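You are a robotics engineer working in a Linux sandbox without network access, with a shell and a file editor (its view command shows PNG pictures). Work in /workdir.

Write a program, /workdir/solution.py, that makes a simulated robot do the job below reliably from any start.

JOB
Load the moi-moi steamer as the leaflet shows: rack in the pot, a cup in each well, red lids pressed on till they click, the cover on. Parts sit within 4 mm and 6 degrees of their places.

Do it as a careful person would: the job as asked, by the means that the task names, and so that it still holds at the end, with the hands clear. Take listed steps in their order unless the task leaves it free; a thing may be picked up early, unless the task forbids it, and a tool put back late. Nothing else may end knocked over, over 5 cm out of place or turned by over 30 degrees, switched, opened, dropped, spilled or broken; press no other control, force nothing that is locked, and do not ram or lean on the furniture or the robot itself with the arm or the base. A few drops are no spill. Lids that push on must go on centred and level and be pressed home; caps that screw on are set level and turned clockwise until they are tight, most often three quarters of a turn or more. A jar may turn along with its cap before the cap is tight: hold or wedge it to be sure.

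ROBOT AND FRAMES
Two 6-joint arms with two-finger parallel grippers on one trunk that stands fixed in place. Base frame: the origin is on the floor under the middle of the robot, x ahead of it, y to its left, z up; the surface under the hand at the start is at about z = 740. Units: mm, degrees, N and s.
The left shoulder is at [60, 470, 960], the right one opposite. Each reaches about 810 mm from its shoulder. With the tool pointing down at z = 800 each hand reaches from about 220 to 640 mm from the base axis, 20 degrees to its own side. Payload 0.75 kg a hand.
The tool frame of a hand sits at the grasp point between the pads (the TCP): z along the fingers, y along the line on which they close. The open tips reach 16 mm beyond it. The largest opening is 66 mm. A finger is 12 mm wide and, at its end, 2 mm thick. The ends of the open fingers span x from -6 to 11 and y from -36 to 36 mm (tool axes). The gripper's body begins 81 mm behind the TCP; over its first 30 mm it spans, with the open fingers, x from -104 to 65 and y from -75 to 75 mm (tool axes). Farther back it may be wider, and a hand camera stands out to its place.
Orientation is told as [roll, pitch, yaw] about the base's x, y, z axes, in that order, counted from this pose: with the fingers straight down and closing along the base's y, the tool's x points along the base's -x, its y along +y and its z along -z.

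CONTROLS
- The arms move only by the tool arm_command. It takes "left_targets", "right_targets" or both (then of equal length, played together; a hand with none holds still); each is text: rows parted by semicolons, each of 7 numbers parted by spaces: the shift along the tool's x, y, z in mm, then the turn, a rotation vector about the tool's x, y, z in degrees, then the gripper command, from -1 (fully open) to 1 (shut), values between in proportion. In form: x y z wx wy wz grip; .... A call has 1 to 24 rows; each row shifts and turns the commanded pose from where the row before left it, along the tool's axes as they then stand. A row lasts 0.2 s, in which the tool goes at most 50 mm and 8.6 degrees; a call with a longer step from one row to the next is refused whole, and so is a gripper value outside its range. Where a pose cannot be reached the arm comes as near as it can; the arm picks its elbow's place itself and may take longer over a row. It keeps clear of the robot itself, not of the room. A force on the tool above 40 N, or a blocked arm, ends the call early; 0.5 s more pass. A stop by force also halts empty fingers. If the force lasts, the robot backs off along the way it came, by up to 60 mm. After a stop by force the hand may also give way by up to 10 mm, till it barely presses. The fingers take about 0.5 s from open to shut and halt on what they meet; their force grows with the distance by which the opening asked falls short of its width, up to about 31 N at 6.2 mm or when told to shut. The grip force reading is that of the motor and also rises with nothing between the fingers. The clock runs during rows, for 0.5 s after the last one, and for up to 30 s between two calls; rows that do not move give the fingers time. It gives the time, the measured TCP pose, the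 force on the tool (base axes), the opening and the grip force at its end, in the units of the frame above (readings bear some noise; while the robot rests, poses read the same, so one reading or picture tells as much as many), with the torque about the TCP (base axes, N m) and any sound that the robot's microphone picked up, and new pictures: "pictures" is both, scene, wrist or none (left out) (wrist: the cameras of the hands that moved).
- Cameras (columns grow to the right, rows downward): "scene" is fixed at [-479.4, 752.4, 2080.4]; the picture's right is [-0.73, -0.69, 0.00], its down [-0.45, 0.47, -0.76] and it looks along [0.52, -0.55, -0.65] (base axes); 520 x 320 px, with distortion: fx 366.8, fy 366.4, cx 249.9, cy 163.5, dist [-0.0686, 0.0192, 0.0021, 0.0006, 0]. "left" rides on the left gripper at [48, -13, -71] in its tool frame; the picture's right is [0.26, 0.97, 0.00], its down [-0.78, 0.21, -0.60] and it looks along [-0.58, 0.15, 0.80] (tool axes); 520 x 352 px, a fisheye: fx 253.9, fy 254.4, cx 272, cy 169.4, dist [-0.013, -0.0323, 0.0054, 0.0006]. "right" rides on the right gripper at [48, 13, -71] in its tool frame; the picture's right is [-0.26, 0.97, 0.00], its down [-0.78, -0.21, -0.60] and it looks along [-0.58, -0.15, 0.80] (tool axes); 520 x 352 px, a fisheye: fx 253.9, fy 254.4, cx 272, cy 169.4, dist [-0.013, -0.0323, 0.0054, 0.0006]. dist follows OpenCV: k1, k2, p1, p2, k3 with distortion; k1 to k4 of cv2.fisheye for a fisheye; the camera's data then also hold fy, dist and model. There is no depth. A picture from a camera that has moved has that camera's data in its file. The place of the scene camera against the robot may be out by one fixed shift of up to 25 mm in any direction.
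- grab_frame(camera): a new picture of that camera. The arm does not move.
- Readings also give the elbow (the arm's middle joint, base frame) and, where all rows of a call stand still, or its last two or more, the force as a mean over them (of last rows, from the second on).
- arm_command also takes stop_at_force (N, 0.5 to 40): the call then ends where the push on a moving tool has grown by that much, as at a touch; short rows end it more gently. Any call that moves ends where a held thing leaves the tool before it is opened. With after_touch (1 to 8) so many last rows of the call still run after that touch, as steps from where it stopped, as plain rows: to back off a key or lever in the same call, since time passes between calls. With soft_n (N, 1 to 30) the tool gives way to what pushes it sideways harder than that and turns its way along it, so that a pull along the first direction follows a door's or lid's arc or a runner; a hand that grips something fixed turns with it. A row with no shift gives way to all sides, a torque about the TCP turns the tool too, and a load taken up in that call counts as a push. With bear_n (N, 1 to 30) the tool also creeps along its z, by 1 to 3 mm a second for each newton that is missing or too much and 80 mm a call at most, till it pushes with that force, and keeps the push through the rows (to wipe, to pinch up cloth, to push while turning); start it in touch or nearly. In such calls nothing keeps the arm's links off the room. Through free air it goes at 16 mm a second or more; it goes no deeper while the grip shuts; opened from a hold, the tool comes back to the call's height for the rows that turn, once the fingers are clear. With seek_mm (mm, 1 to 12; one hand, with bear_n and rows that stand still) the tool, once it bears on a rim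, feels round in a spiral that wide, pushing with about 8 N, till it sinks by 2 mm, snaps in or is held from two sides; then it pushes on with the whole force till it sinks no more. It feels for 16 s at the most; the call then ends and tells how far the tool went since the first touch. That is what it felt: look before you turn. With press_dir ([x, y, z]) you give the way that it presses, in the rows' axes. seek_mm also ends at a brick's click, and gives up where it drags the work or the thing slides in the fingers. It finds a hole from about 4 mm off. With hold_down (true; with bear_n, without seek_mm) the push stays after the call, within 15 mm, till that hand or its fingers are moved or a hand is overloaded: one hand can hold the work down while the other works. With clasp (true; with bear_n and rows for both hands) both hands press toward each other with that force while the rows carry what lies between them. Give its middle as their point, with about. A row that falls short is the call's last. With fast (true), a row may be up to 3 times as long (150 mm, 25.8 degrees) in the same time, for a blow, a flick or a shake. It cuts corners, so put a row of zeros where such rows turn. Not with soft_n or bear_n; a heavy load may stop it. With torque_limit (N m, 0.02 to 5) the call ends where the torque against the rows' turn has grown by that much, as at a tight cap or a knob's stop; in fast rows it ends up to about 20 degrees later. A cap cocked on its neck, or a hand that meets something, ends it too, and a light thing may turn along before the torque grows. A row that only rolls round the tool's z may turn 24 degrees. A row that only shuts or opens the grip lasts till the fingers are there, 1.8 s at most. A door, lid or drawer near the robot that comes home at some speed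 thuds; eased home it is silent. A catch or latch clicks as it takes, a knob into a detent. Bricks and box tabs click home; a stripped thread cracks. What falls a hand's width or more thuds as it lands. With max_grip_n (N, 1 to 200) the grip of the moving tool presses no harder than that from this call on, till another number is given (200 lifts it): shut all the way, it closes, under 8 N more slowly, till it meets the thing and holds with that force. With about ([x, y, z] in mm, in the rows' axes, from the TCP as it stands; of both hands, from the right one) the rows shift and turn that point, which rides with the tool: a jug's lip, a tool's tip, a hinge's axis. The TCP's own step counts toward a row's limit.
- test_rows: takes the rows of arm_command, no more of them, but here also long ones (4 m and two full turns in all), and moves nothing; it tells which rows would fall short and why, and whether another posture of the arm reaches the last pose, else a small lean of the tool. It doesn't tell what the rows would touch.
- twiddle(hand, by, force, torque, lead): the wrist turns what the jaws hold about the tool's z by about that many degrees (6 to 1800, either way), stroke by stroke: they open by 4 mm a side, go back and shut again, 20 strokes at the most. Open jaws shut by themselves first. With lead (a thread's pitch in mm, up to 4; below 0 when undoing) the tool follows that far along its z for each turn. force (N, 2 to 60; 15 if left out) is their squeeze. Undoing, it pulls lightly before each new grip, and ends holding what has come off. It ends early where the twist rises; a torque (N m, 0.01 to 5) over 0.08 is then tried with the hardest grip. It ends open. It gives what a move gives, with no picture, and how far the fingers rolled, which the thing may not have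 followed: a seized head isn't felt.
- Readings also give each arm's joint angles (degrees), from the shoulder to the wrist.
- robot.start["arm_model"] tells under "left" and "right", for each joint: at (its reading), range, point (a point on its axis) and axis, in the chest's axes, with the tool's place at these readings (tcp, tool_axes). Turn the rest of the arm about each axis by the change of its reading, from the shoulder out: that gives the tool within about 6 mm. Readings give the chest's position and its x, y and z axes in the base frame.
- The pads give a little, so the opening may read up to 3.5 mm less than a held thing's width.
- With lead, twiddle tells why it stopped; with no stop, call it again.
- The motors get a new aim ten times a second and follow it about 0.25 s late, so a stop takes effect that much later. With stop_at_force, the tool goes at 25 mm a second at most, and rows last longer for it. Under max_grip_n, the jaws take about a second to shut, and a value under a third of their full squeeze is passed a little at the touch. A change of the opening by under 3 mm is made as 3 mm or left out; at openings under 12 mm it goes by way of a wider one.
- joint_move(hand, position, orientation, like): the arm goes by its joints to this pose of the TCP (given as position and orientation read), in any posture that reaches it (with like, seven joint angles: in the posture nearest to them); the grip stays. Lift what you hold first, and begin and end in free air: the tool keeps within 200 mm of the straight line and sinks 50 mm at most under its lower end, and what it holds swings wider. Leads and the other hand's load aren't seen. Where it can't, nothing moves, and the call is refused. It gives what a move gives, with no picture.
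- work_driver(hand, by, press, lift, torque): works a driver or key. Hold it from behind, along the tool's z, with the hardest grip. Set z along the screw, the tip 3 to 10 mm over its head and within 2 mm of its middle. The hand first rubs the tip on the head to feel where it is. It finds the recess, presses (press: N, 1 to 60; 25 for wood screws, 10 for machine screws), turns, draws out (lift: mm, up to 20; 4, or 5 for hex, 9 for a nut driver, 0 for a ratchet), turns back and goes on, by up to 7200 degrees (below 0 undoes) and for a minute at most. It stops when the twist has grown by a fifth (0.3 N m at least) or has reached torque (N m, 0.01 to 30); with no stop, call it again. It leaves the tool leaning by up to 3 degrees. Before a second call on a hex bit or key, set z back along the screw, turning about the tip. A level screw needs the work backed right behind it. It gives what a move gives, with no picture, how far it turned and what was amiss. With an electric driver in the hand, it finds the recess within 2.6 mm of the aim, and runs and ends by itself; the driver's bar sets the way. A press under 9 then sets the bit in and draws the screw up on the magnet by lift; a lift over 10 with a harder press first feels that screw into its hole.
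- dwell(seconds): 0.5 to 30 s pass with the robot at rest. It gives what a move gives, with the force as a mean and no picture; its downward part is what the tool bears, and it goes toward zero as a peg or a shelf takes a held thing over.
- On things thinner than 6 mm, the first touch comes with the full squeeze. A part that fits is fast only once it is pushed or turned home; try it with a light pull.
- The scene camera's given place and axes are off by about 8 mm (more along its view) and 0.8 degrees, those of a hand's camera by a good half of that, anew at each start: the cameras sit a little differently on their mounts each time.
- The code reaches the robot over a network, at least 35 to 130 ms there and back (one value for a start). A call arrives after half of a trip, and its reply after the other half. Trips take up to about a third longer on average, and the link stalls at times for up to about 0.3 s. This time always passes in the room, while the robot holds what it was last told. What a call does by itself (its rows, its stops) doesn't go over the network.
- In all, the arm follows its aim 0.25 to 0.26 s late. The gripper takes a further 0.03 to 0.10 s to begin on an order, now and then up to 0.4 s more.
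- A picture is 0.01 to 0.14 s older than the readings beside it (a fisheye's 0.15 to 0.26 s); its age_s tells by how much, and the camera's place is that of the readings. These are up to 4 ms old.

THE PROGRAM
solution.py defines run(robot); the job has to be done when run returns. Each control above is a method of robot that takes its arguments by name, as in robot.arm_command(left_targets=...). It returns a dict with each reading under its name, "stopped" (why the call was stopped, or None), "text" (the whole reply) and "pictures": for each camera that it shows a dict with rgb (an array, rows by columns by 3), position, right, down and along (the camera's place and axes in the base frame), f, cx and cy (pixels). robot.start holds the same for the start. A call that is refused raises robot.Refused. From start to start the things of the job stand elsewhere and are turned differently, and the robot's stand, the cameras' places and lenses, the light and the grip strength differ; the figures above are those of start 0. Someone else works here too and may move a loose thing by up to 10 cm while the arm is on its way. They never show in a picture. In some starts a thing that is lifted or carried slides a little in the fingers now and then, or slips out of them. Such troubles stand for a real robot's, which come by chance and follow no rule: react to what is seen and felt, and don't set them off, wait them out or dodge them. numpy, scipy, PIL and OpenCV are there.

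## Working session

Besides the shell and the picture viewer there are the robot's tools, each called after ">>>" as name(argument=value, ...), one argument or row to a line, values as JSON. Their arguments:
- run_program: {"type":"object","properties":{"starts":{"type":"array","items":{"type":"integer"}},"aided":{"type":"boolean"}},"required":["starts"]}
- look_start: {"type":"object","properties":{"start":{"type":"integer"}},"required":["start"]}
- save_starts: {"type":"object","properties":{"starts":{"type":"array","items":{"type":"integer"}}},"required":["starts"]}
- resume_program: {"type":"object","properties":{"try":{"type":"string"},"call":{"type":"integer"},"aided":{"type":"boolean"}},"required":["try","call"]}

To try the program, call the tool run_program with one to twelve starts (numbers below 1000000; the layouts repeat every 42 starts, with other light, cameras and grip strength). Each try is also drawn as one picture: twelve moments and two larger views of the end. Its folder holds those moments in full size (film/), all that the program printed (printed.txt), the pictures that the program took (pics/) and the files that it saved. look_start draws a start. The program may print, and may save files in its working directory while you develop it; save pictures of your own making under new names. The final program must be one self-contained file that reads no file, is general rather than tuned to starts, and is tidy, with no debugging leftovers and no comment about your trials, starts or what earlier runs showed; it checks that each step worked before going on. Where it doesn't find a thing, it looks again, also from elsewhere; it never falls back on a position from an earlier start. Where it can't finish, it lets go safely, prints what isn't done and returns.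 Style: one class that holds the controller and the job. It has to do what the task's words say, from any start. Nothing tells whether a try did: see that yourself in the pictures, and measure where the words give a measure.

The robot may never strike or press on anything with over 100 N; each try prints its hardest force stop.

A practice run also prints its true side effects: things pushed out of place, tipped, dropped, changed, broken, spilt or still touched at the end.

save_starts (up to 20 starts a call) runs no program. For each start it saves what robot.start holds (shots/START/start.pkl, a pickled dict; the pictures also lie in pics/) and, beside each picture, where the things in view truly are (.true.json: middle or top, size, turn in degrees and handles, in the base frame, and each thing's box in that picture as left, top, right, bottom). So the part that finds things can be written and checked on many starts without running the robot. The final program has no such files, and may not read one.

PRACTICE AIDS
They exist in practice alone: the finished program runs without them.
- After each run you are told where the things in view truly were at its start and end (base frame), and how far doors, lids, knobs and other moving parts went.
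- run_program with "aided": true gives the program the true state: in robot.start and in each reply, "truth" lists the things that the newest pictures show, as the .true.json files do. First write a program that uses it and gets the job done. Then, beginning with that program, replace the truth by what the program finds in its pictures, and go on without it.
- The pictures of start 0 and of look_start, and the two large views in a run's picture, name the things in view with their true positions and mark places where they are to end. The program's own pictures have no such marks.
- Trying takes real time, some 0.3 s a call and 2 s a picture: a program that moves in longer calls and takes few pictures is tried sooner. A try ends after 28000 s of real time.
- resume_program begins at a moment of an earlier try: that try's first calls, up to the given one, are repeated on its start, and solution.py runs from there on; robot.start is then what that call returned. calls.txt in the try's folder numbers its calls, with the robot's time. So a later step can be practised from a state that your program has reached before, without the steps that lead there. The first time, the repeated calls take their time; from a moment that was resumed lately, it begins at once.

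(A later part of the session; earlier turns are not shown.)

>>> run_program(
  starts=[0,1,2,3,4,6,7,8,9,10,11,12],
  aided=true,
)

```text
start 0: the program ran to its end; ended at 923 s after 611 calls; force stops 0; side effects: none; picture: runs/024_start0/film.png
truly, at the start (base frame, mm): steamer pot middle [540.0, 114.0, 790.0], turned 4.0 degrees; steamer rack middle [590.0, 355.0, 782.0], turned -90.0 degrees; moi-moi cup middle [275.0, 116.0, 765.0], turned -120.0 degrees; moi-moi cup middle [556.0, 527.0, 765.0], turned -143.0 degrees; moi-moi cup middle [444.0, 357.0, 765.0], turned 86.0 degrees; moi-moi cup middle [747.0, 474.0, 765.0], turned 74.0 degrees; moi-moi cup middle [417.0, 475.0, 765.0], turned -103.0 degrees; steamer cover middle [595.0, -160.0, 760.0], turned -90.0 degrees; red cup lid middle [432.0, -61.0, 746.0], turned -89.0 degrees; red cup lid middle [325.0, -32.0, 746.0], turned 121.0 degrees; red cup lid middle [360.0, -243.0, 746.0], turned -108.0 degrees; red cup lid middle [644.0, -375.0, 746.0], turned 33.0 degrees; red cup lid middle [436.0, -413.0, 746.0], turned 103.0 degrees
truly, at the end (base frame, mm): steamer pot middle [316.0, 3.0, 790.0], turned 7.0 degrees; steamer rack middle [315.0, 2.0, 787.0], turned -135.0 degrees; moi-moi cup middle [287.0, -56.0, 785.0], turned -171.0 degrees; moi-moi cup middle [360.0, -44.0, 785.0], turned 64.0 degrees; moi-moi cup middle [373.0, 30.0, 785.0], turned -78.0 degrees; steamer cover middle [318.0, 3.0, 853.0], turned -59.0 degrees; red cup lid middle [360.0, -44.0, 808.0], turned 101.0 degrees; red cup lid middle [287.0, -56.0, 808.0], turned -36.0 degrees; red cup lid middle [373.0, 30.0, 808.0], turned -102.0 degrees; red cup lid middle [251.0, 13.0, 808.0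], turned 177.0 degrees; red cup lid middle [306.0, 66.0, 808.0], turned 175.0 degrees
Setback: a cup is not where it was
The steamer is loaded.

start 1: the program ran to its end; ended at 1018 s after 619 calls; force stops 0; side effects: none; picture: runs/024_start1/film.png
truly, at the start (base frame, mm): steamer pot middle [600.0, 100.0, 790.0], turned 0.0 degrees; steamer rack middle [631.0, 375.0, 782.0], turned -97.0 degrees; moi-moi cup middle [398.0, -53.0, 765.0], turned -11.0 degrees; moi-moi cup middle [384.0, 247.0, 765.0], turned -3.0 degrees; moi-moi cup middle [670.0, 599.0, 765.0], turned 147.0 degrees; moi-moi cup middle [429.0, 415.0, 765.0], turned -114.0 degrees; moi-moi cup middle [378.0, 334.0, 765.0], turned 95.0 degrees; steamer cover middle [617.0, -178.0, 760.0], turned -99.0 degrees; red cup lid middle [391.0, 148.0, 746.0], turned 51.0 degrees; red cup lid middle [408.0, -201.0, 746.0], turned 50.0 degrees; red cup lid middle [630.0, -465.0, 746.0], turned -21.0 degrees; red cup lid middle [708.0, -378.0, 746.0], turned -14.0 degrees; red cup lid middle [338.0, -297.0, 746.0], turned 32.0 degrees
truly, at the end (base frame, mm): steamer pot middle [326.0, -2.0, 790.0], turned 6.0 degrees; steamer rack middle [327.0, -2.0, 787.0], turned -136.0 degrees; moi-moi cup middle [297.0, -60.0, 785.0], turned -164.0 degrees; moi-moi cup middle [371.0, -50.0, 785.0], turned -9.0 degrees; moi-moi cup middle [384.0, 25.0, 785.0], turned 150.0 degrees; steamer cover middle [328.0, -2.0, 853.0], turned -69.0 degrees; red cup lid middle [384.0, 25.0, 808.0], turned 21.0 degrees; red cup lid middle [297.0, -60.0, 808.0], turned -90.0 degrees; red cup lid middle [264.0, 8.0, 808.0], turned 130.0 degrees; red cup lid middle [319.0, 63.0, 808.0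], turned 50.0 degrees; red cup lid middle [371.0, -50.0, 808.0], turned -32.0 degrees
  CAUGHT
  CAUGHT
The steamer is loaded.

start 2: the program crashed; ended at 1085 s after 633 calls; force stops 0; side effects: mm lid4 is still touched; picture: runs/024_start2/film.png
truly, at the start (base frame, mm): steamer pot middle [551.0, 3.0, 790.0], turned -5.0 degrees; steamer rack middle [590.0, 255.0, 782.0], turned -90.0 degrees; moi-moi cup middle [417.0, 243.0, 765.0], turned 55.0 degrees; moi-moi cup middle [300.0, 152.0, 765.0], turned -140.0 degrees; moi-moi cup middle [479.0, 485.0, 765.0], turned -45.0 degrees; moi-moi cup middle [299.0, 290.0, 765.0], turned 75.0 degrees; moi-moi cup middle [562.0, 409.0, 765.0], turned 173.0 degrees; steamer cover middle [553.0, -263.0, 760.0], turned -94.0 degrees; red cup lid middle [363.0, -305.0, 746.0], turned 83.0 degrees; red cup lid middle [339.0, -393.0, 746.0], turned -118.0 degrees; red cup lid middle [290.0, 12.0, 746.0], turned -12.0 degrees; red cup lid middle [312.0, -482.0, 746.0], turned 109.0 degrees; red cup lid middle [449.0, -441.0, 746.0], turned 15.0 degrees
truly, at the end (base frame, mm): steamer pot middle [328.0, 11.0, 790.0], turned -5.0 degrees; steamer rack middle [329.0, 11.0, 787.0], turned -150.0 degrees; moi-moi cup middle [361.0, -44.0, 785.0], turned 24.0 degrees; moi-moi cup middle [287.0, -36.0, 785.0], turned 140.0 degrees; moi-moi cup middle [270.0, 37.0, 785.0], turned 116.0 degrees; moi-moi cup middle [392.0, 26.0, 785.0], turned 122.0 degrees; steamer cover middle [553.0, -263.0, 760.0], turned -94.0 degrees; red cup lid middle [361.0, -44.0, 808.0], turned 12.0 degrees; red cup lid middle [392.0, 26.0, 808.0], turned -101.0 degrees; red cup lid middle [287.0, -36.0, 808.0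], turned 135.0 degrees; red cup lid middle [319.0, -473.0, 765.0], turned 110.0 degrees; red cup lid middle [335.0, 76.0, 808.0], turned 79.0 degrees
ut of reach, approached as far as the arm can: row 2 (row 2: the arm can't take that pose from this posture; short by 3.0 mm and 0.0 degrees)"]
Setback: the hand met something
STOPPED out of reach ["right hand out of reach, approached as far as the arm can: row 1 (row 1: the arm can't take that pose from this posture; short by 11.0 mm and 1.0 degrees)"]
STOPPED out of reach ["right hand out of reach, approached as far as the arm can: row 2 (row 2: the arm can't take that pose from this posture; short by 13.0 mm and 1.0 degrees)"]
STOPPED out of reach ["right hand out of reach, approached as far as the arm can: row 2 (row 2: the arm can't take that pose from this posture; short by 7.0 mm and 0.0 degrees)"]
STOPPED out of reach ["right hand out of reach, approached as far as the arm can: row 1 (row 1: the arm can't take that pose from this posture; short by 20.0 mm and 1.0 degrees)"]
Setback: the arm was stopped on its way
STOPPED out of reach ["right hand out of reach, approached as far as the arm can: row 1 (row 1: the arm can't take that pose from this posture; short by 20.0 mm and 1.0 degrees)"]
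Setback: the arm was stopped on its way
STOPPED out of reach ["right hand out of reach, approached as far as the arm can: row 1 (row 1: the arm can't take that pose from this posture; short by 21.0 mm and 1.0 degrees)"]
Setback: the arm was stopped on its way
STOPPED out of reach ["right hand out of reach, approached as far as the arm can: row 1 (row 1: the arm can't take that pose from this posture; short by 21.0 mm and 1.0 degrees)"]
Traceback (most recent call last):
  File "solution.py", line 1468, in run
    _run(_Rec(robot))
    ~~~~^^^^^^^^^^^^^
  File "solution.py", line 1450, in run
    Steamer(robot).work()
    ~~~~~~~~~~~~~~~~~~~^^
  File "solution.py", line 1445, in work
    self.park(arm)
    ~~~~~~~~~^^^^^
  File "solution.py", line 766, in park
    self.go_over(arm, np.array([340.0, 500.0 * arm.side, 1000.0]), aim(0, 0), still=0)
    ~~~~~~~~~~~~^^^^^^^^^^^^^^^^^^^^^^^^^^^^^^^^^^^^^^^^^^^^^^^^^^^^^^^^^^^^^^^^^^^^^^
  File "solution.py", line 778, in go_over
    self.rise(arm)
    ~~~~~~~~~^^^^^
  File "solution.py", line 774, in rise
    raise Setback("the arm was stopped on its way")
<run_path>.Setback: the arm was stopped on its way

start 3: the program ran to its end; ended at 946 s after 545 calls; force stops 0; side effects: none; picture: runs/024_start3/film.png
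truly, at the start (base frame, mm): steamer pot middle [550.0, 150.0, 790.0], turned 0.0 degrees; steamer rack middle [596.0, 401.0, 782.0], turned -88.0 degrees; moi-moi cup middle [440.0, 301.0, 765.0], turned -93.0 degrees; moi-moi cup middle [318.0, 354.0, 765.0], turned -53.0 degrees; moi-moi cup middle [412.0, 684.0, 765.0], turned -100.0 degrees; moi-moi cup middle [416.0, 582.0, 765.0], turned -163.0 degrees; moi-moi cup middle [400.0, 378.0, 765.0], turned -94.0 degrees; steamer cover middle [573.0, -117.0, 760.0], turned -81.0 degrees; red cup lid middle [322.0, 242.0, 746.0], turned -174.0 degrees; red cup lid middle [369.0, -20.0, 746.0], turned 2.0 degrees; red cup lid middle [369.0, -156.0, 746.0], turned 106.0 degrees; red cup lid middle [385.0, -335.0, 746.0], turned -164.0 degrees; red cup lid middle [541.0, -337.0, 746.0], turned -39.0 degrees
truly, at the end (base frame, mm): steamer pot middle [332.0, 14.0, 790.0], turned 6.0 degrees; steamer rack middle [331.0, 14.0, 787.0], turned -138.0 degrees; moi-moi cup middle [301.0, -43.0, 785.0], turned 166.0 degrees; moi-moi cup middle [376.0, -34.0, 785.0], turned -78.0 degrees; moi-moi cup middle [389.0, 41.0, 785.0], turned -51.0 degrees; steamer cover middle [334.0, 15.0, 853.0], turned -51.0 degrees; red cup lid middle [389.0, 41.0, 808.0], turned -126.0 degrees; red cup lid middle [376.0, -34.0, 808.0], turned -79.0 degrees; red cup lid middle [301.0, -43.0, 808.0], turned -34.0 degrees; red cup lid middle [323.0, 79.0, 808.0], turned -104.0 degrees; red cup lid middle [269.0, 26.0, 808.0], turned 99.0 degrees
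Setback: a cup is not where it was
The steamer is loaded.

start 4: the program ran to its end; ended at 763 s after 428 calls; force stops 0; side effects: mm cup5 is still touched; picture: runs/024_start4/film.png
truly, at the start (base frame, mm): steamer pot middle [555.0, -3.0, 790.0], turned -4.0 degrees; steamer rack middle [592.0, 301.0, 782.0], turned -91.0 degrees; moi-moi cup middle [305.0, 2.0, 765.0], turned -124.0 degrees; moi-moi cup middle [327.0, 366.0, 765.0], turned -97.0 degrees; moi-moi cup middle [343.0, 234.0, 765.0], turned 44.0 degrees; moi-moi cup middle [489.0, 490.0, 765.0], turned 126.0 degrees; moi-moi cup middle [749.0, 494.0, 765.0], turned 16.0 degrees; steamer cover middle [544.0, -288.0, 760.0], turned -89.0 degrees; red cup lid middle [318.0, -104.0, 746.0], turned -83.0 degrees; red cup lid middle [317.0, -213.0, 746.0], turned -95.0 degrees; red cup lid middle [217.0, -200.0, 746.0], turned 115.0 degrees; red cup lid middle [309.0, -401.0, 746.0], turned 163.0 degrees; red cup lid middle [740.0, -433.0, 746.0], turned 119.0 degrees
truly, at the end (base frame, mm): steamer pot middle [316.0, -16.0, 790.0], turned 1.0 degrees; steamer rack middle [317.0, -18.0, 787.0], turned -143.0 degrees; moi-moi cup middle [355.0, -70.0, 785.0], turned -121.0 degrees; moi-moi cup middle [379.0, 2.0, 785.0], turned -63.0 degrees; moi-moi cup middle [281.0, -71.0, 785.0], turned -45.0 degrees; moi-moi cup middle [316.0, 48.0, 785.0], turned -147.0 degrees; moi-moi cup middle [324.0, 493.0, 967.0], turned 13.0 degrees; steamer cover middle [544.0, -288.0, 760.0], turned -89.0 degrees; red cup lid middle [354.0, -308.0, 746.0], turned -103.0 degrees; red cup lid middle [317.0, -213.0, 746.0], turned -95.0 degrees; red cup lid middle [217.0, -200.0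, 746.0], turned 115.0 degrees; red cup lid middle [309.0, -401.0, 746.0], turned 163.0 degrees; red cup lid middle [740.0, -433.0, 746.0], turned 119.0 degrees
STOPPED stopped in row 4 (left hand): the held thing left the tool; the commanded pose is now the measured one []
Setback: the arm was stopped on its way
Setback: a rack slipped from the fingers
STOPPED stopped in row 5 (left hand): the held thing left the tool; the commanded pose is now the measured one []
Setback: the arm was stopped on its way
Setback: a cup slipped from the fingers
Setback: the hand met something
  CAUGHT
  CAUGHT
  CAUGHT
  CAUGHT
Setback: a cup does not go into its place
Not done: well 5 has no cup; no lid has clicked onto cup 1; no lid has clicked onto cup 2; no lid has clicked onto cup 3; no lid has clicked onto cup 4; no lid has clicked onto cup 5; the cover is not on

start 6: the program ran to its end; ended at 962 s after 568 calls; force stops 0; side effects: none; picture: runs/024_start6/film.png
truly, at the start (base frame, mm): steamer pot middle [550.0, 50.0, 790.0], turned 0.0 degrees; steamer rack middle [561.0, 340.0, 782.0], turned -89.0 degrees; moi-moi cup middle [347.0, 83.0, 765.0], turned 130.0 degrees; moi-moi cup middle [239.0, 387.0, 765.0], turned 144.0 degrees; moi-moi cup middle [343.0, 544.0, 765.0], turned -84.0 degrees; moi-moi cup middle [271.0, 285.0, 765.0], turned -25.0 degrees; moi-moi cup middle [501.0, 516.0, 765.0], turned 97.0 degrees; steamer cover middle [577.0, -219.0, 760.0], turned -84.0 degrees; red cup lid middle [397.0, -323.0, 746.0], turned -18.0 degrees; red cup lid middle [395.0, -136.0, 746.0], turned 24.0 degrees; red cup lid middle [696.0, -392.0, 746.0], turned 174.0 degrees; red cup lid middle [392.0, -438.0, 746.0], turned -32.0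 degrees; red cup lid middle [636.0, -514.0, 746.0], turned 71.0 degrees
truly, at the end (base frame, mm): steamer pot middle [337.0, -10.0, 790.0], turned 11.0 degrees; steamer rack middle [338.0, -11.0, 787.0], turned -134.0 degrees; moi-moi cup middle [308.0, -67.0, 785.0], turned 62.0 degrees; moi-moi cup middle [395.0, 20.0, 785.0], turned -70.0 degrees; moi-moi cup middle [383.0, -55.0, 785.0], turned -29.0 degrees; steamer cover middle [339.0, -9.0, 853.0], turned -54.0 degrees; red cup lid middle [383.0, -55.0, 808.0], turned -70.0 degrees; red cup lid middle [308.0, -67.0, 808.0], turned -150.0 degrees; red cup lid middle [327.0, 53.0, 808.0], turned -122.0 degrees; red cup lid middle [395.0, 20.0, 808.0], turned -1.0 degrees; red cup lid middle [274.0, 0.0, 808.0], turned -138.0 degrees
The steamer is loaded.

start 7: the program ran to its end; ended at 873 s after 525 calls; force stops 0; side effects: none; picture: runs/024_start7/film.png
truly, at the start (base frame, mm): steamer pot middle [554.0, 62.0, 790.0], turned -2.0 degrees; steamer rack middle [547.0, 329.0, 782.0], turned -88.0 degrees; moi-moi cup middle [349.0, 70.0, 765.0], turned -82.0 degrees; moi-moi cup middle [388.0, 265.0, 765.0], turned -52.0 degrees; moi-moi cup middle [380.0, 399.0, 765.0], turned -151.0 degrees; moi-moi cup middle [451.0, 579.0, 765.0], turned 88.0 degrees; moi-moi cup middle [605.0, 508.0, 765.0], turned 10.0 degrees; steamer cover middle [568.0, -213.0, 760.0], turned -89.0 degrees; red cup lid middle [305.0, -17.0, 746.0], turned -31.0 degrees; red cup lid middle [308.0, -153.0, 746.0], turned -140.0 degrees; red cup lid middle [313.0, -251.0, 746.0], turned -41.0 degrees; red cup lid middle [339.0, -403.0, 746.0], turned 151.0 degrees; red cup lid middle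 [702.0, -414.0, 746.0], turned 147.0 degrees
truly, at the end (base frame, mm): steamer pot middle [331.0, -3.0, 790.0], turned 4.0 degrees; steamer rack middle [331.0, -3.0, 787.0], turned -140.0 degrees; moi-moi cup middle [297.0, -59.0, 785.0], turned 70.0 degrees; moi-moi cup middle [373.0, -53.0, 785.0], turned -69.0 degrees; moi-moi cup middle [391.0, 22.0, 785.0], turned -118.0 degrees; steamer cover middle [331.0, -2.0, 853.0], turned -59.0 degrees; red cup lid middle [391.0, 22.0, 808.0], turned -38.0 degrees; red cup lid middle [373.0, -53.0, 808.0], turned 167.0 degrees; red cup lid middle [297.0, -59.0, 808.0], turned 143.0 degrees; red cup lid middle [326.0, 62.0, 808.0], turned -144.0 degrees; red cup lid middle [269.0, 11.0, 808.0], turned -81.0 degrees
The steamer is loaded.

start 8: the program ran to its end; ended at 1050 s after 595 calls; force stops 0; side effects: none; picture: runs/024_start8/film.png
truly, at the start (base frame, mm): steamer pot middle [550.0, 50.0, 790.0], turned 0.0 degrees; steamer rack middle [611.0, 312.0, 782.0], turned -92.0 degrees; moi-moi cup middle [347.0, 84.0, 765.0], turned -61.0 degrees; moi-moi cup middle [315.0, 513.0, 765.0], turned 172.0 degrees; moi-moi cup middle [334.0, 209.0, 765.0], turned -30.0 degrees; moi-moi cup middle [496.0, 490.0, 765.0], turned 163.0 degrees; moi-moi cup middle [362.0, 368.0, 765.0], turned -4.0 degrees; steamer cover middle [595.0, -210.0, 760.0], turned -90.0 degrees; red cup lid middle [340.0, -26.0, 746.0], turned -30.0 degrees; red cup lid middle [599.0, -448.0, 746.0], turned -38.0 degrees; red cup lid middle [427.0, -269.0, 746.0], turned -90.0 degrees; red cup lid middle [288.0, -133.0, 746.0], turned 123.0 degrees; red cup lid middle [261.0, -242.0, 746.0], turned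 97.0 degrees
truly, at the end (base frame, mm): steamer pot middle [330.0, -2.0, 790.0], turned 10.0 degrees; steamer rack middle [331.0, -3.0, 787.0], turned -135.0 degrees; moi-moi cup middle [376.0, -48.0, 785.0], turned -58.0 degrees; moi-moi cup middle [301.0, -60.0, 785.0], turned -104.0 degrees; moi-moi cup middle [387.0, 26.0, 785.0], turned 38.0 degrees; steamer cover middle [331.0, -3.0, 853.0], turned -58.0 degrees; red cup lid middle [320.0, 61.0, 808.0], turned -28.0 degrees; red cup lid middle [267.0, 8.0, 808.0], turned 119.0 degrees; red cup lid middle [387.0, 26.0, 808.0], turned -76.0 degrees; red cup lid middle [301.0, -60.0, 808.0], turned -66.0 degrees; red cup lid middle [376.0, -48.0, 808.0], turned 17.0 degrees
Setback: a lid is not where it was
Setback: a lid does not stand where it was set down
The steamer is loaded.

start 9: the program ran to its end; ended at 1019 s after 571 calls; force stops 0; side effects: none; picture: runs/024_start9/film.png
truly, at the start (base frame, mm): steamer pot middle [613.0, 64.0, 790.0], turned -1.0 degrees; steamer rack middle [630.0, 304.0, 782.0], turned -93.0 degrees; moi-moi cup middle [355.0, 220.0, 765.0], turned -21.0 degrees; moi-moi cup middle [372.0, 38.0, 765.0], turned 147.0 degrees; moi-moi cup middle [442.0, 369.0, 765.0], turned -64.0 degrees; moi-moi cup middle [307.0, 403.0, 765.0], turned 13.0 degrees; moi-moi cup middle [600.0, 484.0, 765.0], turned 114.0 degrees; steamer cover middle [634.0, -257.0, 760.0], turned -92.0 degrees; red cup lid middle [336.0, -69.0, 746.0], turned -93.0 degrees; red cup lid middle [463.0, -181.0, 746.0], turned -70.0 degrees; red cup lid middle [364.0, -329.0, 746.0], turned -5.0 degrees; red cup lid middle [453.0, -311.0, 746.0], turned 88.0 degrees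; red cup lid middle [699.0, -475.0, 746.0], turned -116.0 degrees
truly, at the end (base frame, mm): steamer pot middle [325.0, -14.0, 790.0], turned -2.0 degrees; steamer rack middle [325.0, -15.0, 787.0], turned -147.0 degrees; moi-moi cup middle [283.0, -64.0, 785.0], turned -116.0 degrees; moi-moi cup middle [359.0, -70.0, 785.0], turned 166.0 degrees; moi-moi cup middle [387.0, 3.0, 785.0], turned -26.0 degrees; steamer cover middle [327.0, -13.0, 853.0], turned -53.0 degrees; red cup lid middle [283.0, -64.0, 808.0], turned 32.0 degrees; red cup lid middle [359.0, -70.0, 808.0], turned -148.0 degrees; red cup lid middle [329.0, 50.0, 808.0], turned 40.0 degrees; red cup lid middle [387.0, 3.0, 808.0], turned 99.0 degrees; red cup lid middle [266.0, 9.0, 808.0], turned 23.0 degrees
STOPPED stopped in row 3 (left hand): the held thing left the tool; the commanded pose is now the measured one []
Setback: the load met something
Setback: a cup slipped from the fingers
Setback: a lid is not where it was
The steamer is loaded.

start 10: the program ran to its end; ended at 735 s after 450 calls; force stops 0; side effects: none; picture: runs/024_start10/film.png
truly, at the start (base frame, mm): steamer pot middle [538.0, -45.0, 790.0], turned 1.0 degrees; steamer rack middle [596.0, 192.0, 782.0], turned -89.0 degrees; moi-moi cup middle [331.0, 257.0, 765.0], turned 103.0 degrees; moi-moi cup middle [269.0, 164.0, 765.0], turned 18.0 degrees; moi-moi cup middle [410.0, 340.0, 765.0], turned 8.0 degrees; moi-moi cup middle [565.0, 378.0, 765.0], turned 50.0 degrees; moi-moi cup middle [523.0, 503.0, 765.0], turned -163.0 degrees; steamer cover middle [567.0, -309.0, 760.0], turned -83.0 degrees; red cup lid middle [302.0, -98.0, 746.0], turned 75.0 degrees; red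 cup lid middle [370.0, -499.0, 746.0], turned 162.0 degrees; red cup lid middle [297.0, -199.0, 746.0], turned -20.0 degrees; red cup lid middle [368.0, -361.0, 746.0], turned 59.0 degrees; red cup lid middle [513.0, -539.0, 746.0], turned -140.0 degrees
truly, at the end (base frame, mm): steamer pot middle [319.0, 16.0, 790.0], turned -1.0 degrees; steamer rack middle [321.0, 17.0, 787.0], turned -145.0 degrees; moi-moi cup middle [358.0, -36.0, 785.0], turned 89.0 degrees; moi-moi cup middle [283.0, -33.0, 785.0], turned -59.0 degrees; moi-moi cup middle [383.0, 37.0, 785.0], turned 44.0 degrees; steamer cover middle [321.0, 16.0, 853.0], turned -42.0 degrees; red cup lid middle [358.0, -36.0, 808.0], turned -24.0 degrees; red cup lid middle [322.0, 81.0, 808.0], turned -125.0 degrees; red cup lid middle [283.0, -33.0, 808.0], turned 139.0 degrees; red cup lid middle [383.0, 37.0, 808.0], turned 71.0 degrees; red cup lid middle [259.0, 38.0, 808.0], turned 11.0 degrees
The steamer is loaded.

start 11: the program ran to its end; ended at 898 s after 523 calls; force stops 0; side effects: none; picture: runs/024_start11/film.png
truly, at the start (base frame, mm): steamer pot middle [559.0, 15.0, 790.0], turned 2.0 degrees; steamer rack middle [590.0, 255.0, 782.0], turned -90.0 degrees; moi-moi cup middle [331.0, 326.0, 765.0], turned 28.0 degrees; moi-moi cup middle [441.0, 176.0, 765.0], turned 88.0 degrees; moi-moi cup middle [339.0, 173.0, 765.0], turned 153.0 degrees; moi-moi cup middle [395.0, 494.0, 765.0], turned 27.0 degrees; moi-moi cup middle [728.0, 421.0, 765.0], turned -138.0 degrees; steamer cover middle [565.0, -303.0, 760.0], turned -88.0 degrees; red cup lid middle [334.0, -43.0, 746.0], turned 176.0 degrees; red cup lid middle [375.0, -362.0, 746.0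], turned -140.0 degrees; red cup lid middle [616.0, -510.0, 746.0], turned -151.0 degrees; red cup lid middle [388.0, -267.0, 746.0], turned 32.0 degrees; red cup lid middle [308.0, -465.0, 746.0], turned -65.0 degrees
truly, at the end (base frame, mm): steamer pot middle [330.0, -15.0, 790.0], turned 3.0 degrees; steamer rack middle [330.0, -15.0, 787.0], turned -142.0 degrees; moi-moi cup middle [391.0, 7.0, 785.0], turned 77.0 degrees; moi-moi cup middle [370.0, -66.0, 785.0], turned 72.0 degrees; moi-moi cup middle [293.0, -69.0, 785.0], turned 79.0 degrees; steamer cover middle [331.0, -14.0, 853.0], turned -47.0 degrees; red cup lid middle [293.0, -69.0, 808.0], turned -29.0 degrees; red cup lid middle [391.0, 7.0, 808.0], turned -124.0 degrees; red cup lid middle [268.0, 4.0, 808.0], turned -4.0 degrees; red cup lid middle [370.0, -66.0, 808.0], turned -34.0 degrees; red cup lid middle [328.0, 49.0, 808.0], turned 7.0 degrees
STOPPED out of reach ["right hand out of reach, approached as far as the arm can: row 1 (row 1: the arm can't take that pose from this posture; short by 7.0 mm and 0.0 degrees)"]
STOPPED out of reach ["right hand out of reach, approached as far as the arm can: row 1 (row 1: the arm can't take that pose from this posture; short by 21.0 mm and 1.0 degrees)"]
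Setback: the arm was stopped on its way
STOPPED out of reach ["right hand out of reach, approached as far as the arm can: row 1 (row 1: the arm can't take that pose from this posture; short by 19.0 mm and 1.0 degrees)"]
Setback: the arm was stopped on its way
The steamer is loaded.

start 12: the program ran to its end; ended at 727 s after 365 calls; force stops 0; side effects: none; picture: runs/024_start12/film.png
truly, at the start (base frame, mm): steamer pot middle [600.0, -50.0, 790.0], turned 0.0 degrees; steamer rack middle [766.0, 354.0, 782.0], turned -9.0 degrees; moi-moi cup middle [422.0, 271.0, 765.0], turned -147.0 degrees; moi-moi cup middle [342.0, -31.0, 765.0], turned 178.0 degrees; moi-moi cup middle [602.0, 264.0, 765.0], turned 6.0 degrees; moi-moi cup middle [490.0, 137.0, 765.0], turned 54.0 degrees; moi-moi cup middle [313.0, 104.0, 765.0], turned 90.0 degrees; steamer cover middle [617.0, -317.0, 760.0], turned -93.0 degrees; red cup lid middle [667.0, 154.0, 746.0], turned 133.0 degrees; red cup lid middle [361.0, -233.0, 746.0], turned -129.0 degrees; red cup lid middle [417.0, -442.0, 746.0], turned 86.0 degrees; red cup lid middle [667.0, -512.0, 746.0], turned -177.0 degrees; red cup lid middle [450.0, -209.0, 746.0], turned 3.0 degrees
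truly, at the end (base frame, mm): steamer pot middle [316.0, 0.0, 790.0], turned -9.0 degrees; steamer rack middle [317.0, -2.0, 787.0], turned -82.0 degrees; moi-moi cup middle [422.0, 271.0, 765.0], turned -150.0 degrees; moi-moi cup middle [346.0, -61.0, 785.0], turned 178.0 degrees; moi-moi cup middle [602.0, 264.0, 765.0], turned 6.0 degrees; moi-moi cup middle [382.0, 7.0, 785.0], turned 109.0 degrees; moi-moi cup middle [271.0, -47.0, 785.0], turned 16.0 degrees; steamer cover middle [617.0, -317.0, 760.0], turned -93.0 degrees; red cup lid middle [667.0, 154.0, 746.0], turned 133.0 degrees; red cup lid middle [361.0, -233.0, 746.0], turned -129.0 degrees; red cup lid middle [417.0, -442.0, 746.0], turned 86.0 degrees; red cup lid middle [667.0, -512.0, 746.0], turned -177.0 degrees; red cup lid middle [450.0, -209.0, 746.0], turned 3.0 degrees
Setback: a cup is not where it was
STOPPED out of reach ["right hand out of reach, approached as far as the arm can: row 8 (row 8: the arm would meet the robot's body; short by 11.0 mm and 1.0 degrees)"]
STOPPED stopped in row 5 (left hand): the held thing left the tool; the commanded pose is now the measured one []
Setback: a cup slipped from the fingers
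Setback: the pot was not found
Setback: the pot was not found
Setback: the pot was not found
Setback: the pot was not found
Not done: the rack is not in the pot; well 1 has no cup; well 2 has no cup; well 3 has no cup; well 4 has no cup; well 5 has no cup; no lid has clicked onto cup 1; no lid has clicked onto cup 2; no lid has clicked onto cup 3; no lid has clicked onto cup 4; no lid has clicked onto cup 5; the cover is not on
```

```bash
cd /workdir; grep -n -B22 -m1 "STOPPED" runs/024_start2/dbg.txt | cut -c1-220; grep -A40 -m1 STOPPED runs/024_start2/dbg.txt | cut -c1-220; echo ======; grep -n -B22 -m1 "STOPPED" runs/024_start11/dbg.txt | cut -c1-220;  grep -A20 -m1 STOPPED runs/024_start11/dbg.txt | cut -c1-220
```

```text
350-      miss [ 0.06  1.05 22.63] [0.1 2.  2.5]
351-      miss [-0.53  0.33 15.47] [0.4 1.7 4. ]
352-      miss [-0.82 -0.19  6.38] [-0.1  0.8  2.2]
353-      miss [-0.69  0.4   0.32] [-0.1  2.   2.2]
354-      miss [-0.69  0.4  11.82] [-0.1  2.   2.2]
355-      miss [-0.79  0.07  4.42] [-0.1  0.9  1.4]
356-      miss [-0.25  0.16  1.36] [0.2 2.9 2.2]
357-   down [-0.26  0.26  0.34] [-3.9 -7.8  6.7]
358-   press 12 [333.79  71.48 814.33] [ 0.1 -0.7 16.5]
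359-   press 16 [333.76  71.41 814.31] [ 0.7  2.1 16.8]
360-   press 19 [333.73  71.39 814.21] [ 2.   1.5 18. ]
361-   press 22 [333.58  71.1  814.12] [-4.  -6.4 19.6]
362-HEARD snap
363-   press 25 [333.47  71.07 813.1 ] [ 3.6  5.  28.6]
364-  noted [ 1.21  1.71 -0.06] 0.68 0.4
365-fetch lid [ 306.85 -486.71  751.87] [269.1   32.53 815.1 ] right 15 0.0 495.8637390311527
366-  aim [ 0.16 -0.15  0.16] 0.86 0.3 2
367-  aim [0.19 0.53 0.1 ] 0.96 0.5 1
368-      miss [ 0.14 -1.28 31.02] [ 2.2 -0.2  3. ]
369-      miss [-0.68  0.4  22.73] [ 0.9 -1.4  3.3]
370-      miss [ 0.18  2.89 14.83] [ 0.2 -1.2  2.4]
371-      miss [2.59 3.53 8.18] [ 0.2 -0.7  0.1]
372:STOPPED out of reach ["right hand out of reach, approached as far as the arm can: row 2 (row 2: the arm can't take that pose from this posture; short by 3.0 mm and 0.0 degrees)"]
STOPPED out of reach ["right hand out of reach, approached as far as the arm can: row 2 (row 2: the arm can't take that pose from this posture; short by 3.0 mm and 0.0 degrees)"]
Setback: the hand met something
survey lid(307,-486) cover(550,-269) pot(327,7)
pot [326.99   7.03 840.01] -5.0 [('rack', None), ('lid', 0), ('cup', 0), ('lid', 1), ('cup', 1), ('lid', 2), ('cup', 2), ('lid', 3), ('cup', 3), ('cup', 4)] (array([ 1.11, -0.08, -0.  ]), np.float64(-1.3357068605317863))
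fetch lid [ 306.7  -485.67  751.95] [269.28  33.72 814.71] right 15 0.0 495.6642931394682
  aim [ 0.16 -0.01 -0.24] 0.92 0.3 2
  aim [0.09 0.79 0.03] 0.96 0.6 1
      miss [-0.53 -0.9  30.57] [ 0.1 -0.9  2.1]
      miss [ 0.77  0.7  22.67] [ 1.4 -0.5  2.5]
      miss [ 0.4   1.71 15.24] [0.9 0.2 0.8]
      miss [1.36 2.67 8.67] [0.3 1.1 0. ]
      miss [-1.53  1.68  4.36] [-1.3  0.3  1.1]
      miss [-3.57  0.51 -0.47] [-3.8  0.9  1.7]
    again
STOPPED out of reach ["right hand out of reach, approached as far as the arm can: row 1 (row 1: the arm can't take that pose from this posture; short by 11.0 mm and 1.0 degrees)"]
      miss [-1.16 -1.4  28.03] [ 1.9 -0.2 -5.5]
      miss [ 0.64  1.86 22.92] [-1.  0.  2.]
      miss [ 2.64  2.89 16.49] [-0.3 -0.6  1.2]
      miss [ 2.66  1.43 12.4 ] [0.1 0.3 0.5]
      miss [0.97 0.99 9.39] [-0.4 -0.6  0.8]
      miss [-0.27 -1.66  4.47] [-0.9 -2.3  1. ]
      miss [-2.23  4.8  -0.95] [-1.8 -1.   2.4]
    again
STOPPED out of reach ["right hand out of reach, approached as far as the arm can: row 1 (row 1: the arm can't take that pose from this posture; short by 13.0 mm and 1.0 degrees)"]
      miss [ 1.3  -0.98 29.45] [-1.8  1.5 -5.5]
      miss [ 4.92  2.59 26.56] [-3.2 -1.5  2.2]
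      miss [ 6.05  0.74 21.67] [ 1.3 -0.6  1.1]
      miss [ 1.78  0.61 16.98] [1.  0.1 0.4]
STOPPED out of reach ["right hand out of reach, approached as far as the arm can: row 2 (row 2: the arm can't take that pose from this posture; short by 4.0 mm and 0.0 degrees)"]
Setback: the hand met something
survey lid(307,-483) cover(549,-269) pot(327,7)
pot [326.94   6.76 839.98] -5.5 [('rack', None), ('lid', 0), ('cup', 0), ('lid', 1), ('cup', 1), ('lid', 2), ('cup', 2), ('lid', 3), ('cup', 3), ('cup', 4)] (array([ 1.15, -0.04, -0.  ]), np.float64(-0.8747281533140949))
fetch lid [ 306.61 -483.07  751.98] [269.34  33.51 814.32] right 15 0.0 495.6252718466859
  aim [ 0.2  -0.01 -0.05] 0.96 0.3 2
  aim [-0.07  0.47 -0.14] 0.96 0.7 2
      miss [-1.09 -1.91 30.38] [ 0.  -0.2  1.7]
      miss [ 0.96  1.47 23.31] [0.8 0.4 3.7]
      miss [ 0.55  2.64 15.28] [0.8 0.6 1.5]
      miss [0.67 2.47 8.38] [0.3 0.4 1.3]
STOPPED out of reach ["right hand out of reach, approached as far as the arm can: row 2 (row 2: the arm can't take that pose from this posture; short by 3.0 mm and 0.0 degrees)"]
Setback: the hand met something
======
269-      miss [ 0.17 -0.21 15.32] [1.7 0.4 2.5]
270-      miss [-0.27 -0.22  7.55] [-0.3 -0.8  1.4]
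271-      miss [-0.12  0.61  0.07] [1.3 0.5 2.5]
272-      miss [-0.12  0.61 11.57] [1.3 0.5 2.5]
273-      miss [0.12 0.89 6.35] [1.8 0.4 1.5]
274-      miss [-0.3   0.07  0.02] [1.  2.1 2.7]
275-   down [-0.15  0.06 -0.07] [-2.3 -4.7  8.6]
276-   press 12 [386.36   8.67 814.38] [-2.2 -4.3 12.8]
277-   press 16 [386.39   8.48 814.2 ] [ 1.   2.7 18.6]
278-   press 19 [386.28   7.95 814.3 ] [-3.  -3.3 16.4]
279-HEARD snap
280-   press 22 [386.21   8.32 813.46] [ 0.4 -0.3 23.9]
281-  noted [ 1.34  1.47 -0.47] 0.86 0.4
282-fetch lid [ 305.13 -463.19  752.06] [324.35  51.6  814.35] right 15 10.0 432.2600153021285
283-  aim [ 0.04  0.28 -0.49] 0.9 0.3 3
284-  aim [-0.06  0.16  0.02] 0.99 0.4 3
285-      miss [ 0.54  0.7  30.22] [ 1.1 -0.6  2.9]
286-      miss [ 0.85  1.55 22.75] [0.9 0.6 2.3]
287-      miss [-0.42 -0.35 15.66] [ 0.1 -0.1  1.7]
288-      miss [-0.16 -0.56  7.55] [-1.7  1.2  0.7]
289-      miss [-1.13 -0.19 -0.76] [-3.3 -1.1  1.7]
290-  grip [-1.13 -0.19 -0.76] 54.6 32.7
291:STOPPED out of reach ["right hand out of reach, approached as far as the arm can: row 1 (row 1: the arm can't take that pose from this posture; short by 7.0 mm and 0.0 degrees)"]
STOPPED out of reach ["right hand out of reach, approached as far as the arm can: row 1 (row 1: the arm can't take that pose from this posture; short by 7.0 mm and 0.0 degrees)"]
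  load [-0.25  0.11 -0.53] [-0.26  0.31  0.  ] 0.78 1.0 True 54.6
STOPPED out of reach ["right hand out of reach, approached as far as the arm can: row 1 (row 1: the arm can't take that pose from this posture; short by 21.0 mm and 1.0 degrees)"]
Setback: the arm was stopped on its way
STOPPED out of reach ["right hand out of reach, approached as far as the arm can: row 1 (row 1: the arm can't take that pose from this posture; short by 19.0 mm and 1.0 degrees)"]
Setback: the arm was stopped on its way
  load [-0.1  -0.01 -0.03] [0.15 0.2  0.  ] 0.78 1.0 True 54.6
  load [ 0.06  0.   -0.02] [ 0.01 -0.07 -0.  ] 0.78 1.0 True 54.6
  seen [0. 0. 0.] []
      miss [ 1.    0.37 25.07] [1.1 0.4 3.1]
      miss [-0.08  0.04 17.2 ] [1.2 0.3 2.5]
      miss [-0.03 -0.07 11.66] [ 0.4 -0.5  2.1]
      miss [-0.   -0.12  5.8 ] [-0.4 -0.9  0.9]
      miss [-0.19 -0.57 -0.18] [-0.9  0.3  1.4]
      miss [-0.19 -0.57  7.32] [-0.9  0.3  1.4]
      miss [-0.51  1.28 -0.35] [-1.  -1.2  1.2]
   down [0.64 1.23 0.46] [-1.4 -0.6 10.4]
  noted [ 0.47 -0.02 -0.48] 0.99 0.3
survey lid(613,-508) lid(306,-462) cover(562,-301) pot(327,-12)
pot [326.75 -11.98 840.01] 3.0 [('rack', None), ('lid', 0), ('cup', 0), ('lid', 1), ('cup', 1), ('lid', 2), ('cup', 2), ('cup', 3), ('cup', 4)] (array([ 0.02, -0.43, -0.  ]), np.float64(-1.2294695151463202))
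fetch lid [ 305.86 -462.05  752.04] [324.68  51.25 814.51] right 15 0.0 431.7705304848537
```

```bash
cd /workdir; grep -v "miss \[\|drag \[" runs/024_start4/dbg.txt | cut -c1-200
```

```text
survey cup(748,503) cup(488,496) cup(327,371) cup(344,239) lid(322,-209) lid(323,-100) lid(223,-196) cup(309,6) lid(749,-425) lid(317,-398) rack(592,308) cover(551,-282) pot(559,5)
aside lid [322.6  -99.62 752.01] [ 360. -304.  752.] right 15 50.0 30.0
  aim [ 0.14  0.44 -0.93] 0.82 0.2 2
  aim [ 0.52  0.16 -0.43] 0.97 0.3 1
  grip [-0.32 -1.16 -0.62] 54.5 32.8
  load [ 0.09  0.23 -0.53] [-0.33  0.02 -0.  ] 0.76 1.0 True 54.5
  load [-0.04 -0.05  0.04] [-0.02  0.11 -0.  ] 0.78 1.0 True 54.5
  load [ 0.03 -0.02 -0.14] [-0.23  0.1  -0.  ] 0.76 1.0 True 54.5
  seen [0. 0. 0.] []
   down [1.07 0.44 0.3 ] [-1.8 -1.6 10.3]
  noted [-0.24  0.27 -0.59] 0.85 0.2
aside cup [308.48   6.18 790.06] [444. 204. 790.] left 15 -60.0 -40.0
  aim [-0.01  0.32  0.48] 0.91 0.5 5
  aim [-0.15  0.43  0.69] 0.94 0.4 4
  grip [1.53 0.93 0.11] 53.1 33.0
  load [ 0.89 -0.01  0.09] [ 0.17  0.16 -0.  ] 0.87 1.0 True 53.1
  load [ 0.03 -0.08 -0.11] [ 0.12 -0.04 -0.  ] 0.88 1.0 True 53.1
  load [-0.03 -0.07 -0.05] [-0.   -0.01 -0.  ] 0.88 1.0 True 53.1
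  seen [0. 0. 0.] []
   down [ 1.5  -1.37  0.08] [-0.8  0.4  7.2]
  noted [ 1.35 -0.88  0.88] 0.98 0.3
drag left [558.79   5.36 839.98] [325.   0. 740.] [249.12  -1.74 804.98] 14.999999999999972 -20.0
  aim [ 0.55 -0.28  0.13] 0.42 0.3 3
pot [319.38 -11.49 840.01] 1.0 [] 
fetch rack [592.13 308.49 755.62] [319.38 -11.49 760.81] left 15 -20.0 -60.0
  aim [ 0.9   0.05 -0.86] 0.52 0.2 2
  aim [ 0.72  0.01 -0.82] 0.51 0.1 2
  grip [ 0.04 -1.    0.08] 19.3 32.8
  load [-1.05 -0.41 -0.44] [-0.39 -0.36  0.19] 0.41 0.99 True 19.3
STOPPED stopped in row 4 (left hand): the held thing left the tool; the commanded pose is now the measured one []
Setback: the arm was stopped on its way
Setback: a rack slipped from the fingers
survey cup(748,504) cup(488,496) cup(327,371) cup(345,239) cup(448,202) lid(223,-196) lid(750,-425) lid(361,-303) lid(317,-398) lid(322,-209) cover(551,-282) rack(590,310) pot(319,-11)
pot [319.46 -11.51 840.03] 1.0 [] 
fetch rack [589.54 309.81 755.76] [319.46 -11.51 760.83] left 15 -20.0 -60.0
  aim [ 0.9  -0.22 -0.88] 0.52 0.2 2
  aim [ 0.65 -0.07 -0.85] 0.51 0.2 2
  grip [0.05 0.7  0.41] 19.3 33.0
  load [-0.68 -0.37 -1.23] [-0.18 -0.12  0.06] 0.41 0.97 True 19.3
  load [-0.03 -0.    0.02] [ 0.05 -0.01  0.04] 0.41 0.98 True 19.3
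  load [0.02 0.01 0.  ] [-0.05  0.01 -0.02] 0.41 0.98 True 19.3
  seen [ 0.24 -0.31  0.48] ['pot']
    again
   down [-0.06  0.27 -0.55] [-0.9  1.3  9.2]
pot [319.39 -11.74 840.03] 1.0 [('rack', None)] (array([ 0.57, -0.24, -0.  ]), np.float64(-0.2942789944384572))
fetch cup [344.59 238.92 790.09] [282.98 -64.21 809.57] left 15 -40.0 234.70572100556154
  aim [-0.32  0.05  0.42] 0.94 0.4 3
  aim [-0.9   0.22  0.77] 0.94 0.3 3
  grip [-0.32 -0.76  0.39] 52.9 32.7
  load [ 0.25 -0.37  0.29] [ 0.28 -0.06  0.  ] 0.88 1.0 True 52.9
  load [ 0.19 -0.04 -0.4 ] [ 0.51 -0.01  0.  ] 0.87 1.0 True 52.6
  load [ 0.1   0.05 -0.08] [ 0.11 -0.02 -0.  ] 0.88 1.0 True 52.6
  seen [-0.26  0.18 -0.07] ['rack']
   down [-0.8  -0.23  1.68] [ 6.1 -5.9 12.6]
  noted [ 3.23 -1.7  -0.32] 0.94 0.2
fetch cup [447.71 201.27 790.18] [357.92 -63.19 809.68] left 15 -40.0 310.70572100556154
  aim [-0.58  0.08  0.5 ] 1.0 0.5 1
  aim [-0.53  0.28 -0.07] 0.97 0.2 1
    again
  grip [-0.6   0.23 -0.82] 53.1 33.2
  load [ 0.4  -0.25 -0.33] [ 0.14  0.27 -0.  ] 0.88 1.0 True 53.1
STOPPED stopped in row 5 (left hand): the held thing left the tool; the commanded pose is now the measured one []
Setback: the arm was stopped on its way
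Setback: a cup slipped from the fingers
survey cup(747,503) cup(488,496) cup(327,371) cup(463,228) lid(223,-196) lid(750,-426) lid(361,-303) lid(317,-398) lid(322,-209) cover(551,-282) pot(319,-12)
pot [319.08 -11.65 840.  ] 1.0 [('rack', None), ('cup', 0)] (array([ 1.03, -1.02, -0.  ]), np.float64(0.3266391401697888))
fetch cup [462.8  227.64 790.06] [358.92 -63.56 809.38] left 15 -30.0 307.3266391401698
  aim [-0.34 -0.06  0.31] 0.97 0.4 2
  aim [-0.29  0.1   0.2 ] 0.98 0.2 1
  grip [-0.2  -0.53 -0.18] 53.3 33.4
  load [ 0.16 -0.25 -0.44] [-0.01  0.31  0.  ] 0.88 1.0 True 53.3
  load [-0.    0.   -0.02] [ 0.04 -0.03 -0.  ] 0.88 1.0 True 53.3
  load [ 0.01  0.02 -0.05] [-0.02  0.09 -0.  ] 0.88 1.0 True 53.3
  seen [0.17 0.13 0.19] ['pot', 'rack']
    again
   down [ 0.45 -1.34  1.11] [ 2.5 -4.1  7.9]
  noted [ 0.33 -0.41  0.21] 0.95 0.4
fetch cup [327.04 370.83 790.07] [380.89   8.3  809.54] left 15 -20.0 375.3266391401698
  aim [-0.57 -0.17 -0.1 ] 0.97 0.3 1
  aim [-0.16  0.22  0.15] 0.95 0.0 1
  grip [ 0.9  -1.3   0.51] 52.6 32.8
  load [ 0.05 -0.27 -0.07] [ 0.2  -0.13  0.  ] 0.85 1.0 True 52.6
  load [ 0.16 -0.07 -0.39] [-0.07  0.5   0.  ] 0.85 1.0 True 52.6
  load [-0.05  0.04  0.14] [ 0.05 -0.13 -0.  ] 0.83 0.98 True 52.6
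  seen [0.27 0.17 0.08] ['pot', 'rack', 'cup']
   down [ 0.65 -1.37  0.78] [ 1.3 -4.5  4.7]
  noted [ 0.71 -0.18 -0.24] 0.9 0.2
fetch cup [488.39 495.95 790.  ] [319.28  51.1  809.45] left 15 0.0 447.3266391401698
  aim [-0.65  0.15  0.24] 0.92 0.3 2
  aim [-0.22  0.09 -0.09] 0.95 0.2 2
  grip [-0.83  0.27 -1.58] 52.6 33.4
  load [-0.17 -0.12  0.4 ] [-0.03  0.15  0.  ] 0.88 1.0 True 52.7
  load [ 0.26 -0.05 -0.14] [ 0.3  -0.26 -0.  ] 0.87 0.96 True 52.6
  load [ 0.18 -0.01 -0.32] [-0.31  0.11 -0.  ] 0.87 1.0 True 52.6
  seen [ 0.18 -0.15  0.08] ['pot', 'rack']
   down [0.29 0.13 1.01] [-1.6  1.7  7.8]
  noted [-0.31  1.31 -0.31] 0.87 0.2
aside cup [747.2  503.24 789.93] [588. 504. 790.] left 28 0.0 0.0
  aim [ 0.45  0.11 -0.88] 0.97 0.3 1
  aim [ 0.63  0.22 -1.08] 0.92 0.2 1
  grip [-1.58  0.46 -1.37] 52.9 32.8
  load [ 0.67 -0.01 -0.38] [-0.12  0.5   0.  ] 0.91 0.98 True 52.9
  load [-0.24  0.01  0.49] [-0.08 -0.14 -0.  ] 0.93 1.0 True 52.9
  load [-0.05 -0.06  0.19] [-0.03  0.06 -0.  ] 0.93 1.0 True 52.9
  seen [0. 0. 0.] []
Setback: the hand met something
  LOAD not fitted 48.2
  LOAD not fitted 48.2
  seen [0. 0. 0.] []
   down [ 5.17  0.25 11.78] [9.8 0.2 5.9]
  CAUGHT
  LOAD not fitted 48.2
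  LOAD not fitted 48.2
  seen [0. 0. 0.] []
   down [ 3.53  0.08 11.89] [-8.7 -0.4  4.1]
  CAUGHT
  LOAD not fitted 48.2
  LOAD not fitted 48.2
  seen [0. 0. 0.] []
   down [ 4.25  0.23 11.66] [-3.3 -1.2  7. ]
  CAUGHT
  LOAD not fitted 48.2
  LOAD not fitted 48.2
  seen [0. 0. 0.] []
   down [ 3.45 -0.03 11.88] [-2.3  0.5  4.9]
  CAUGHT
Setback: a cup does not go into its place
Not done: well 5 has no cup; no lid has clicked onto cup 1; no lid has clicked onto cup 2; no lid has clicked onto cup 3; no lid has clicked onto cup 4; no lid has clicked onto cup 5; the cover is not
```

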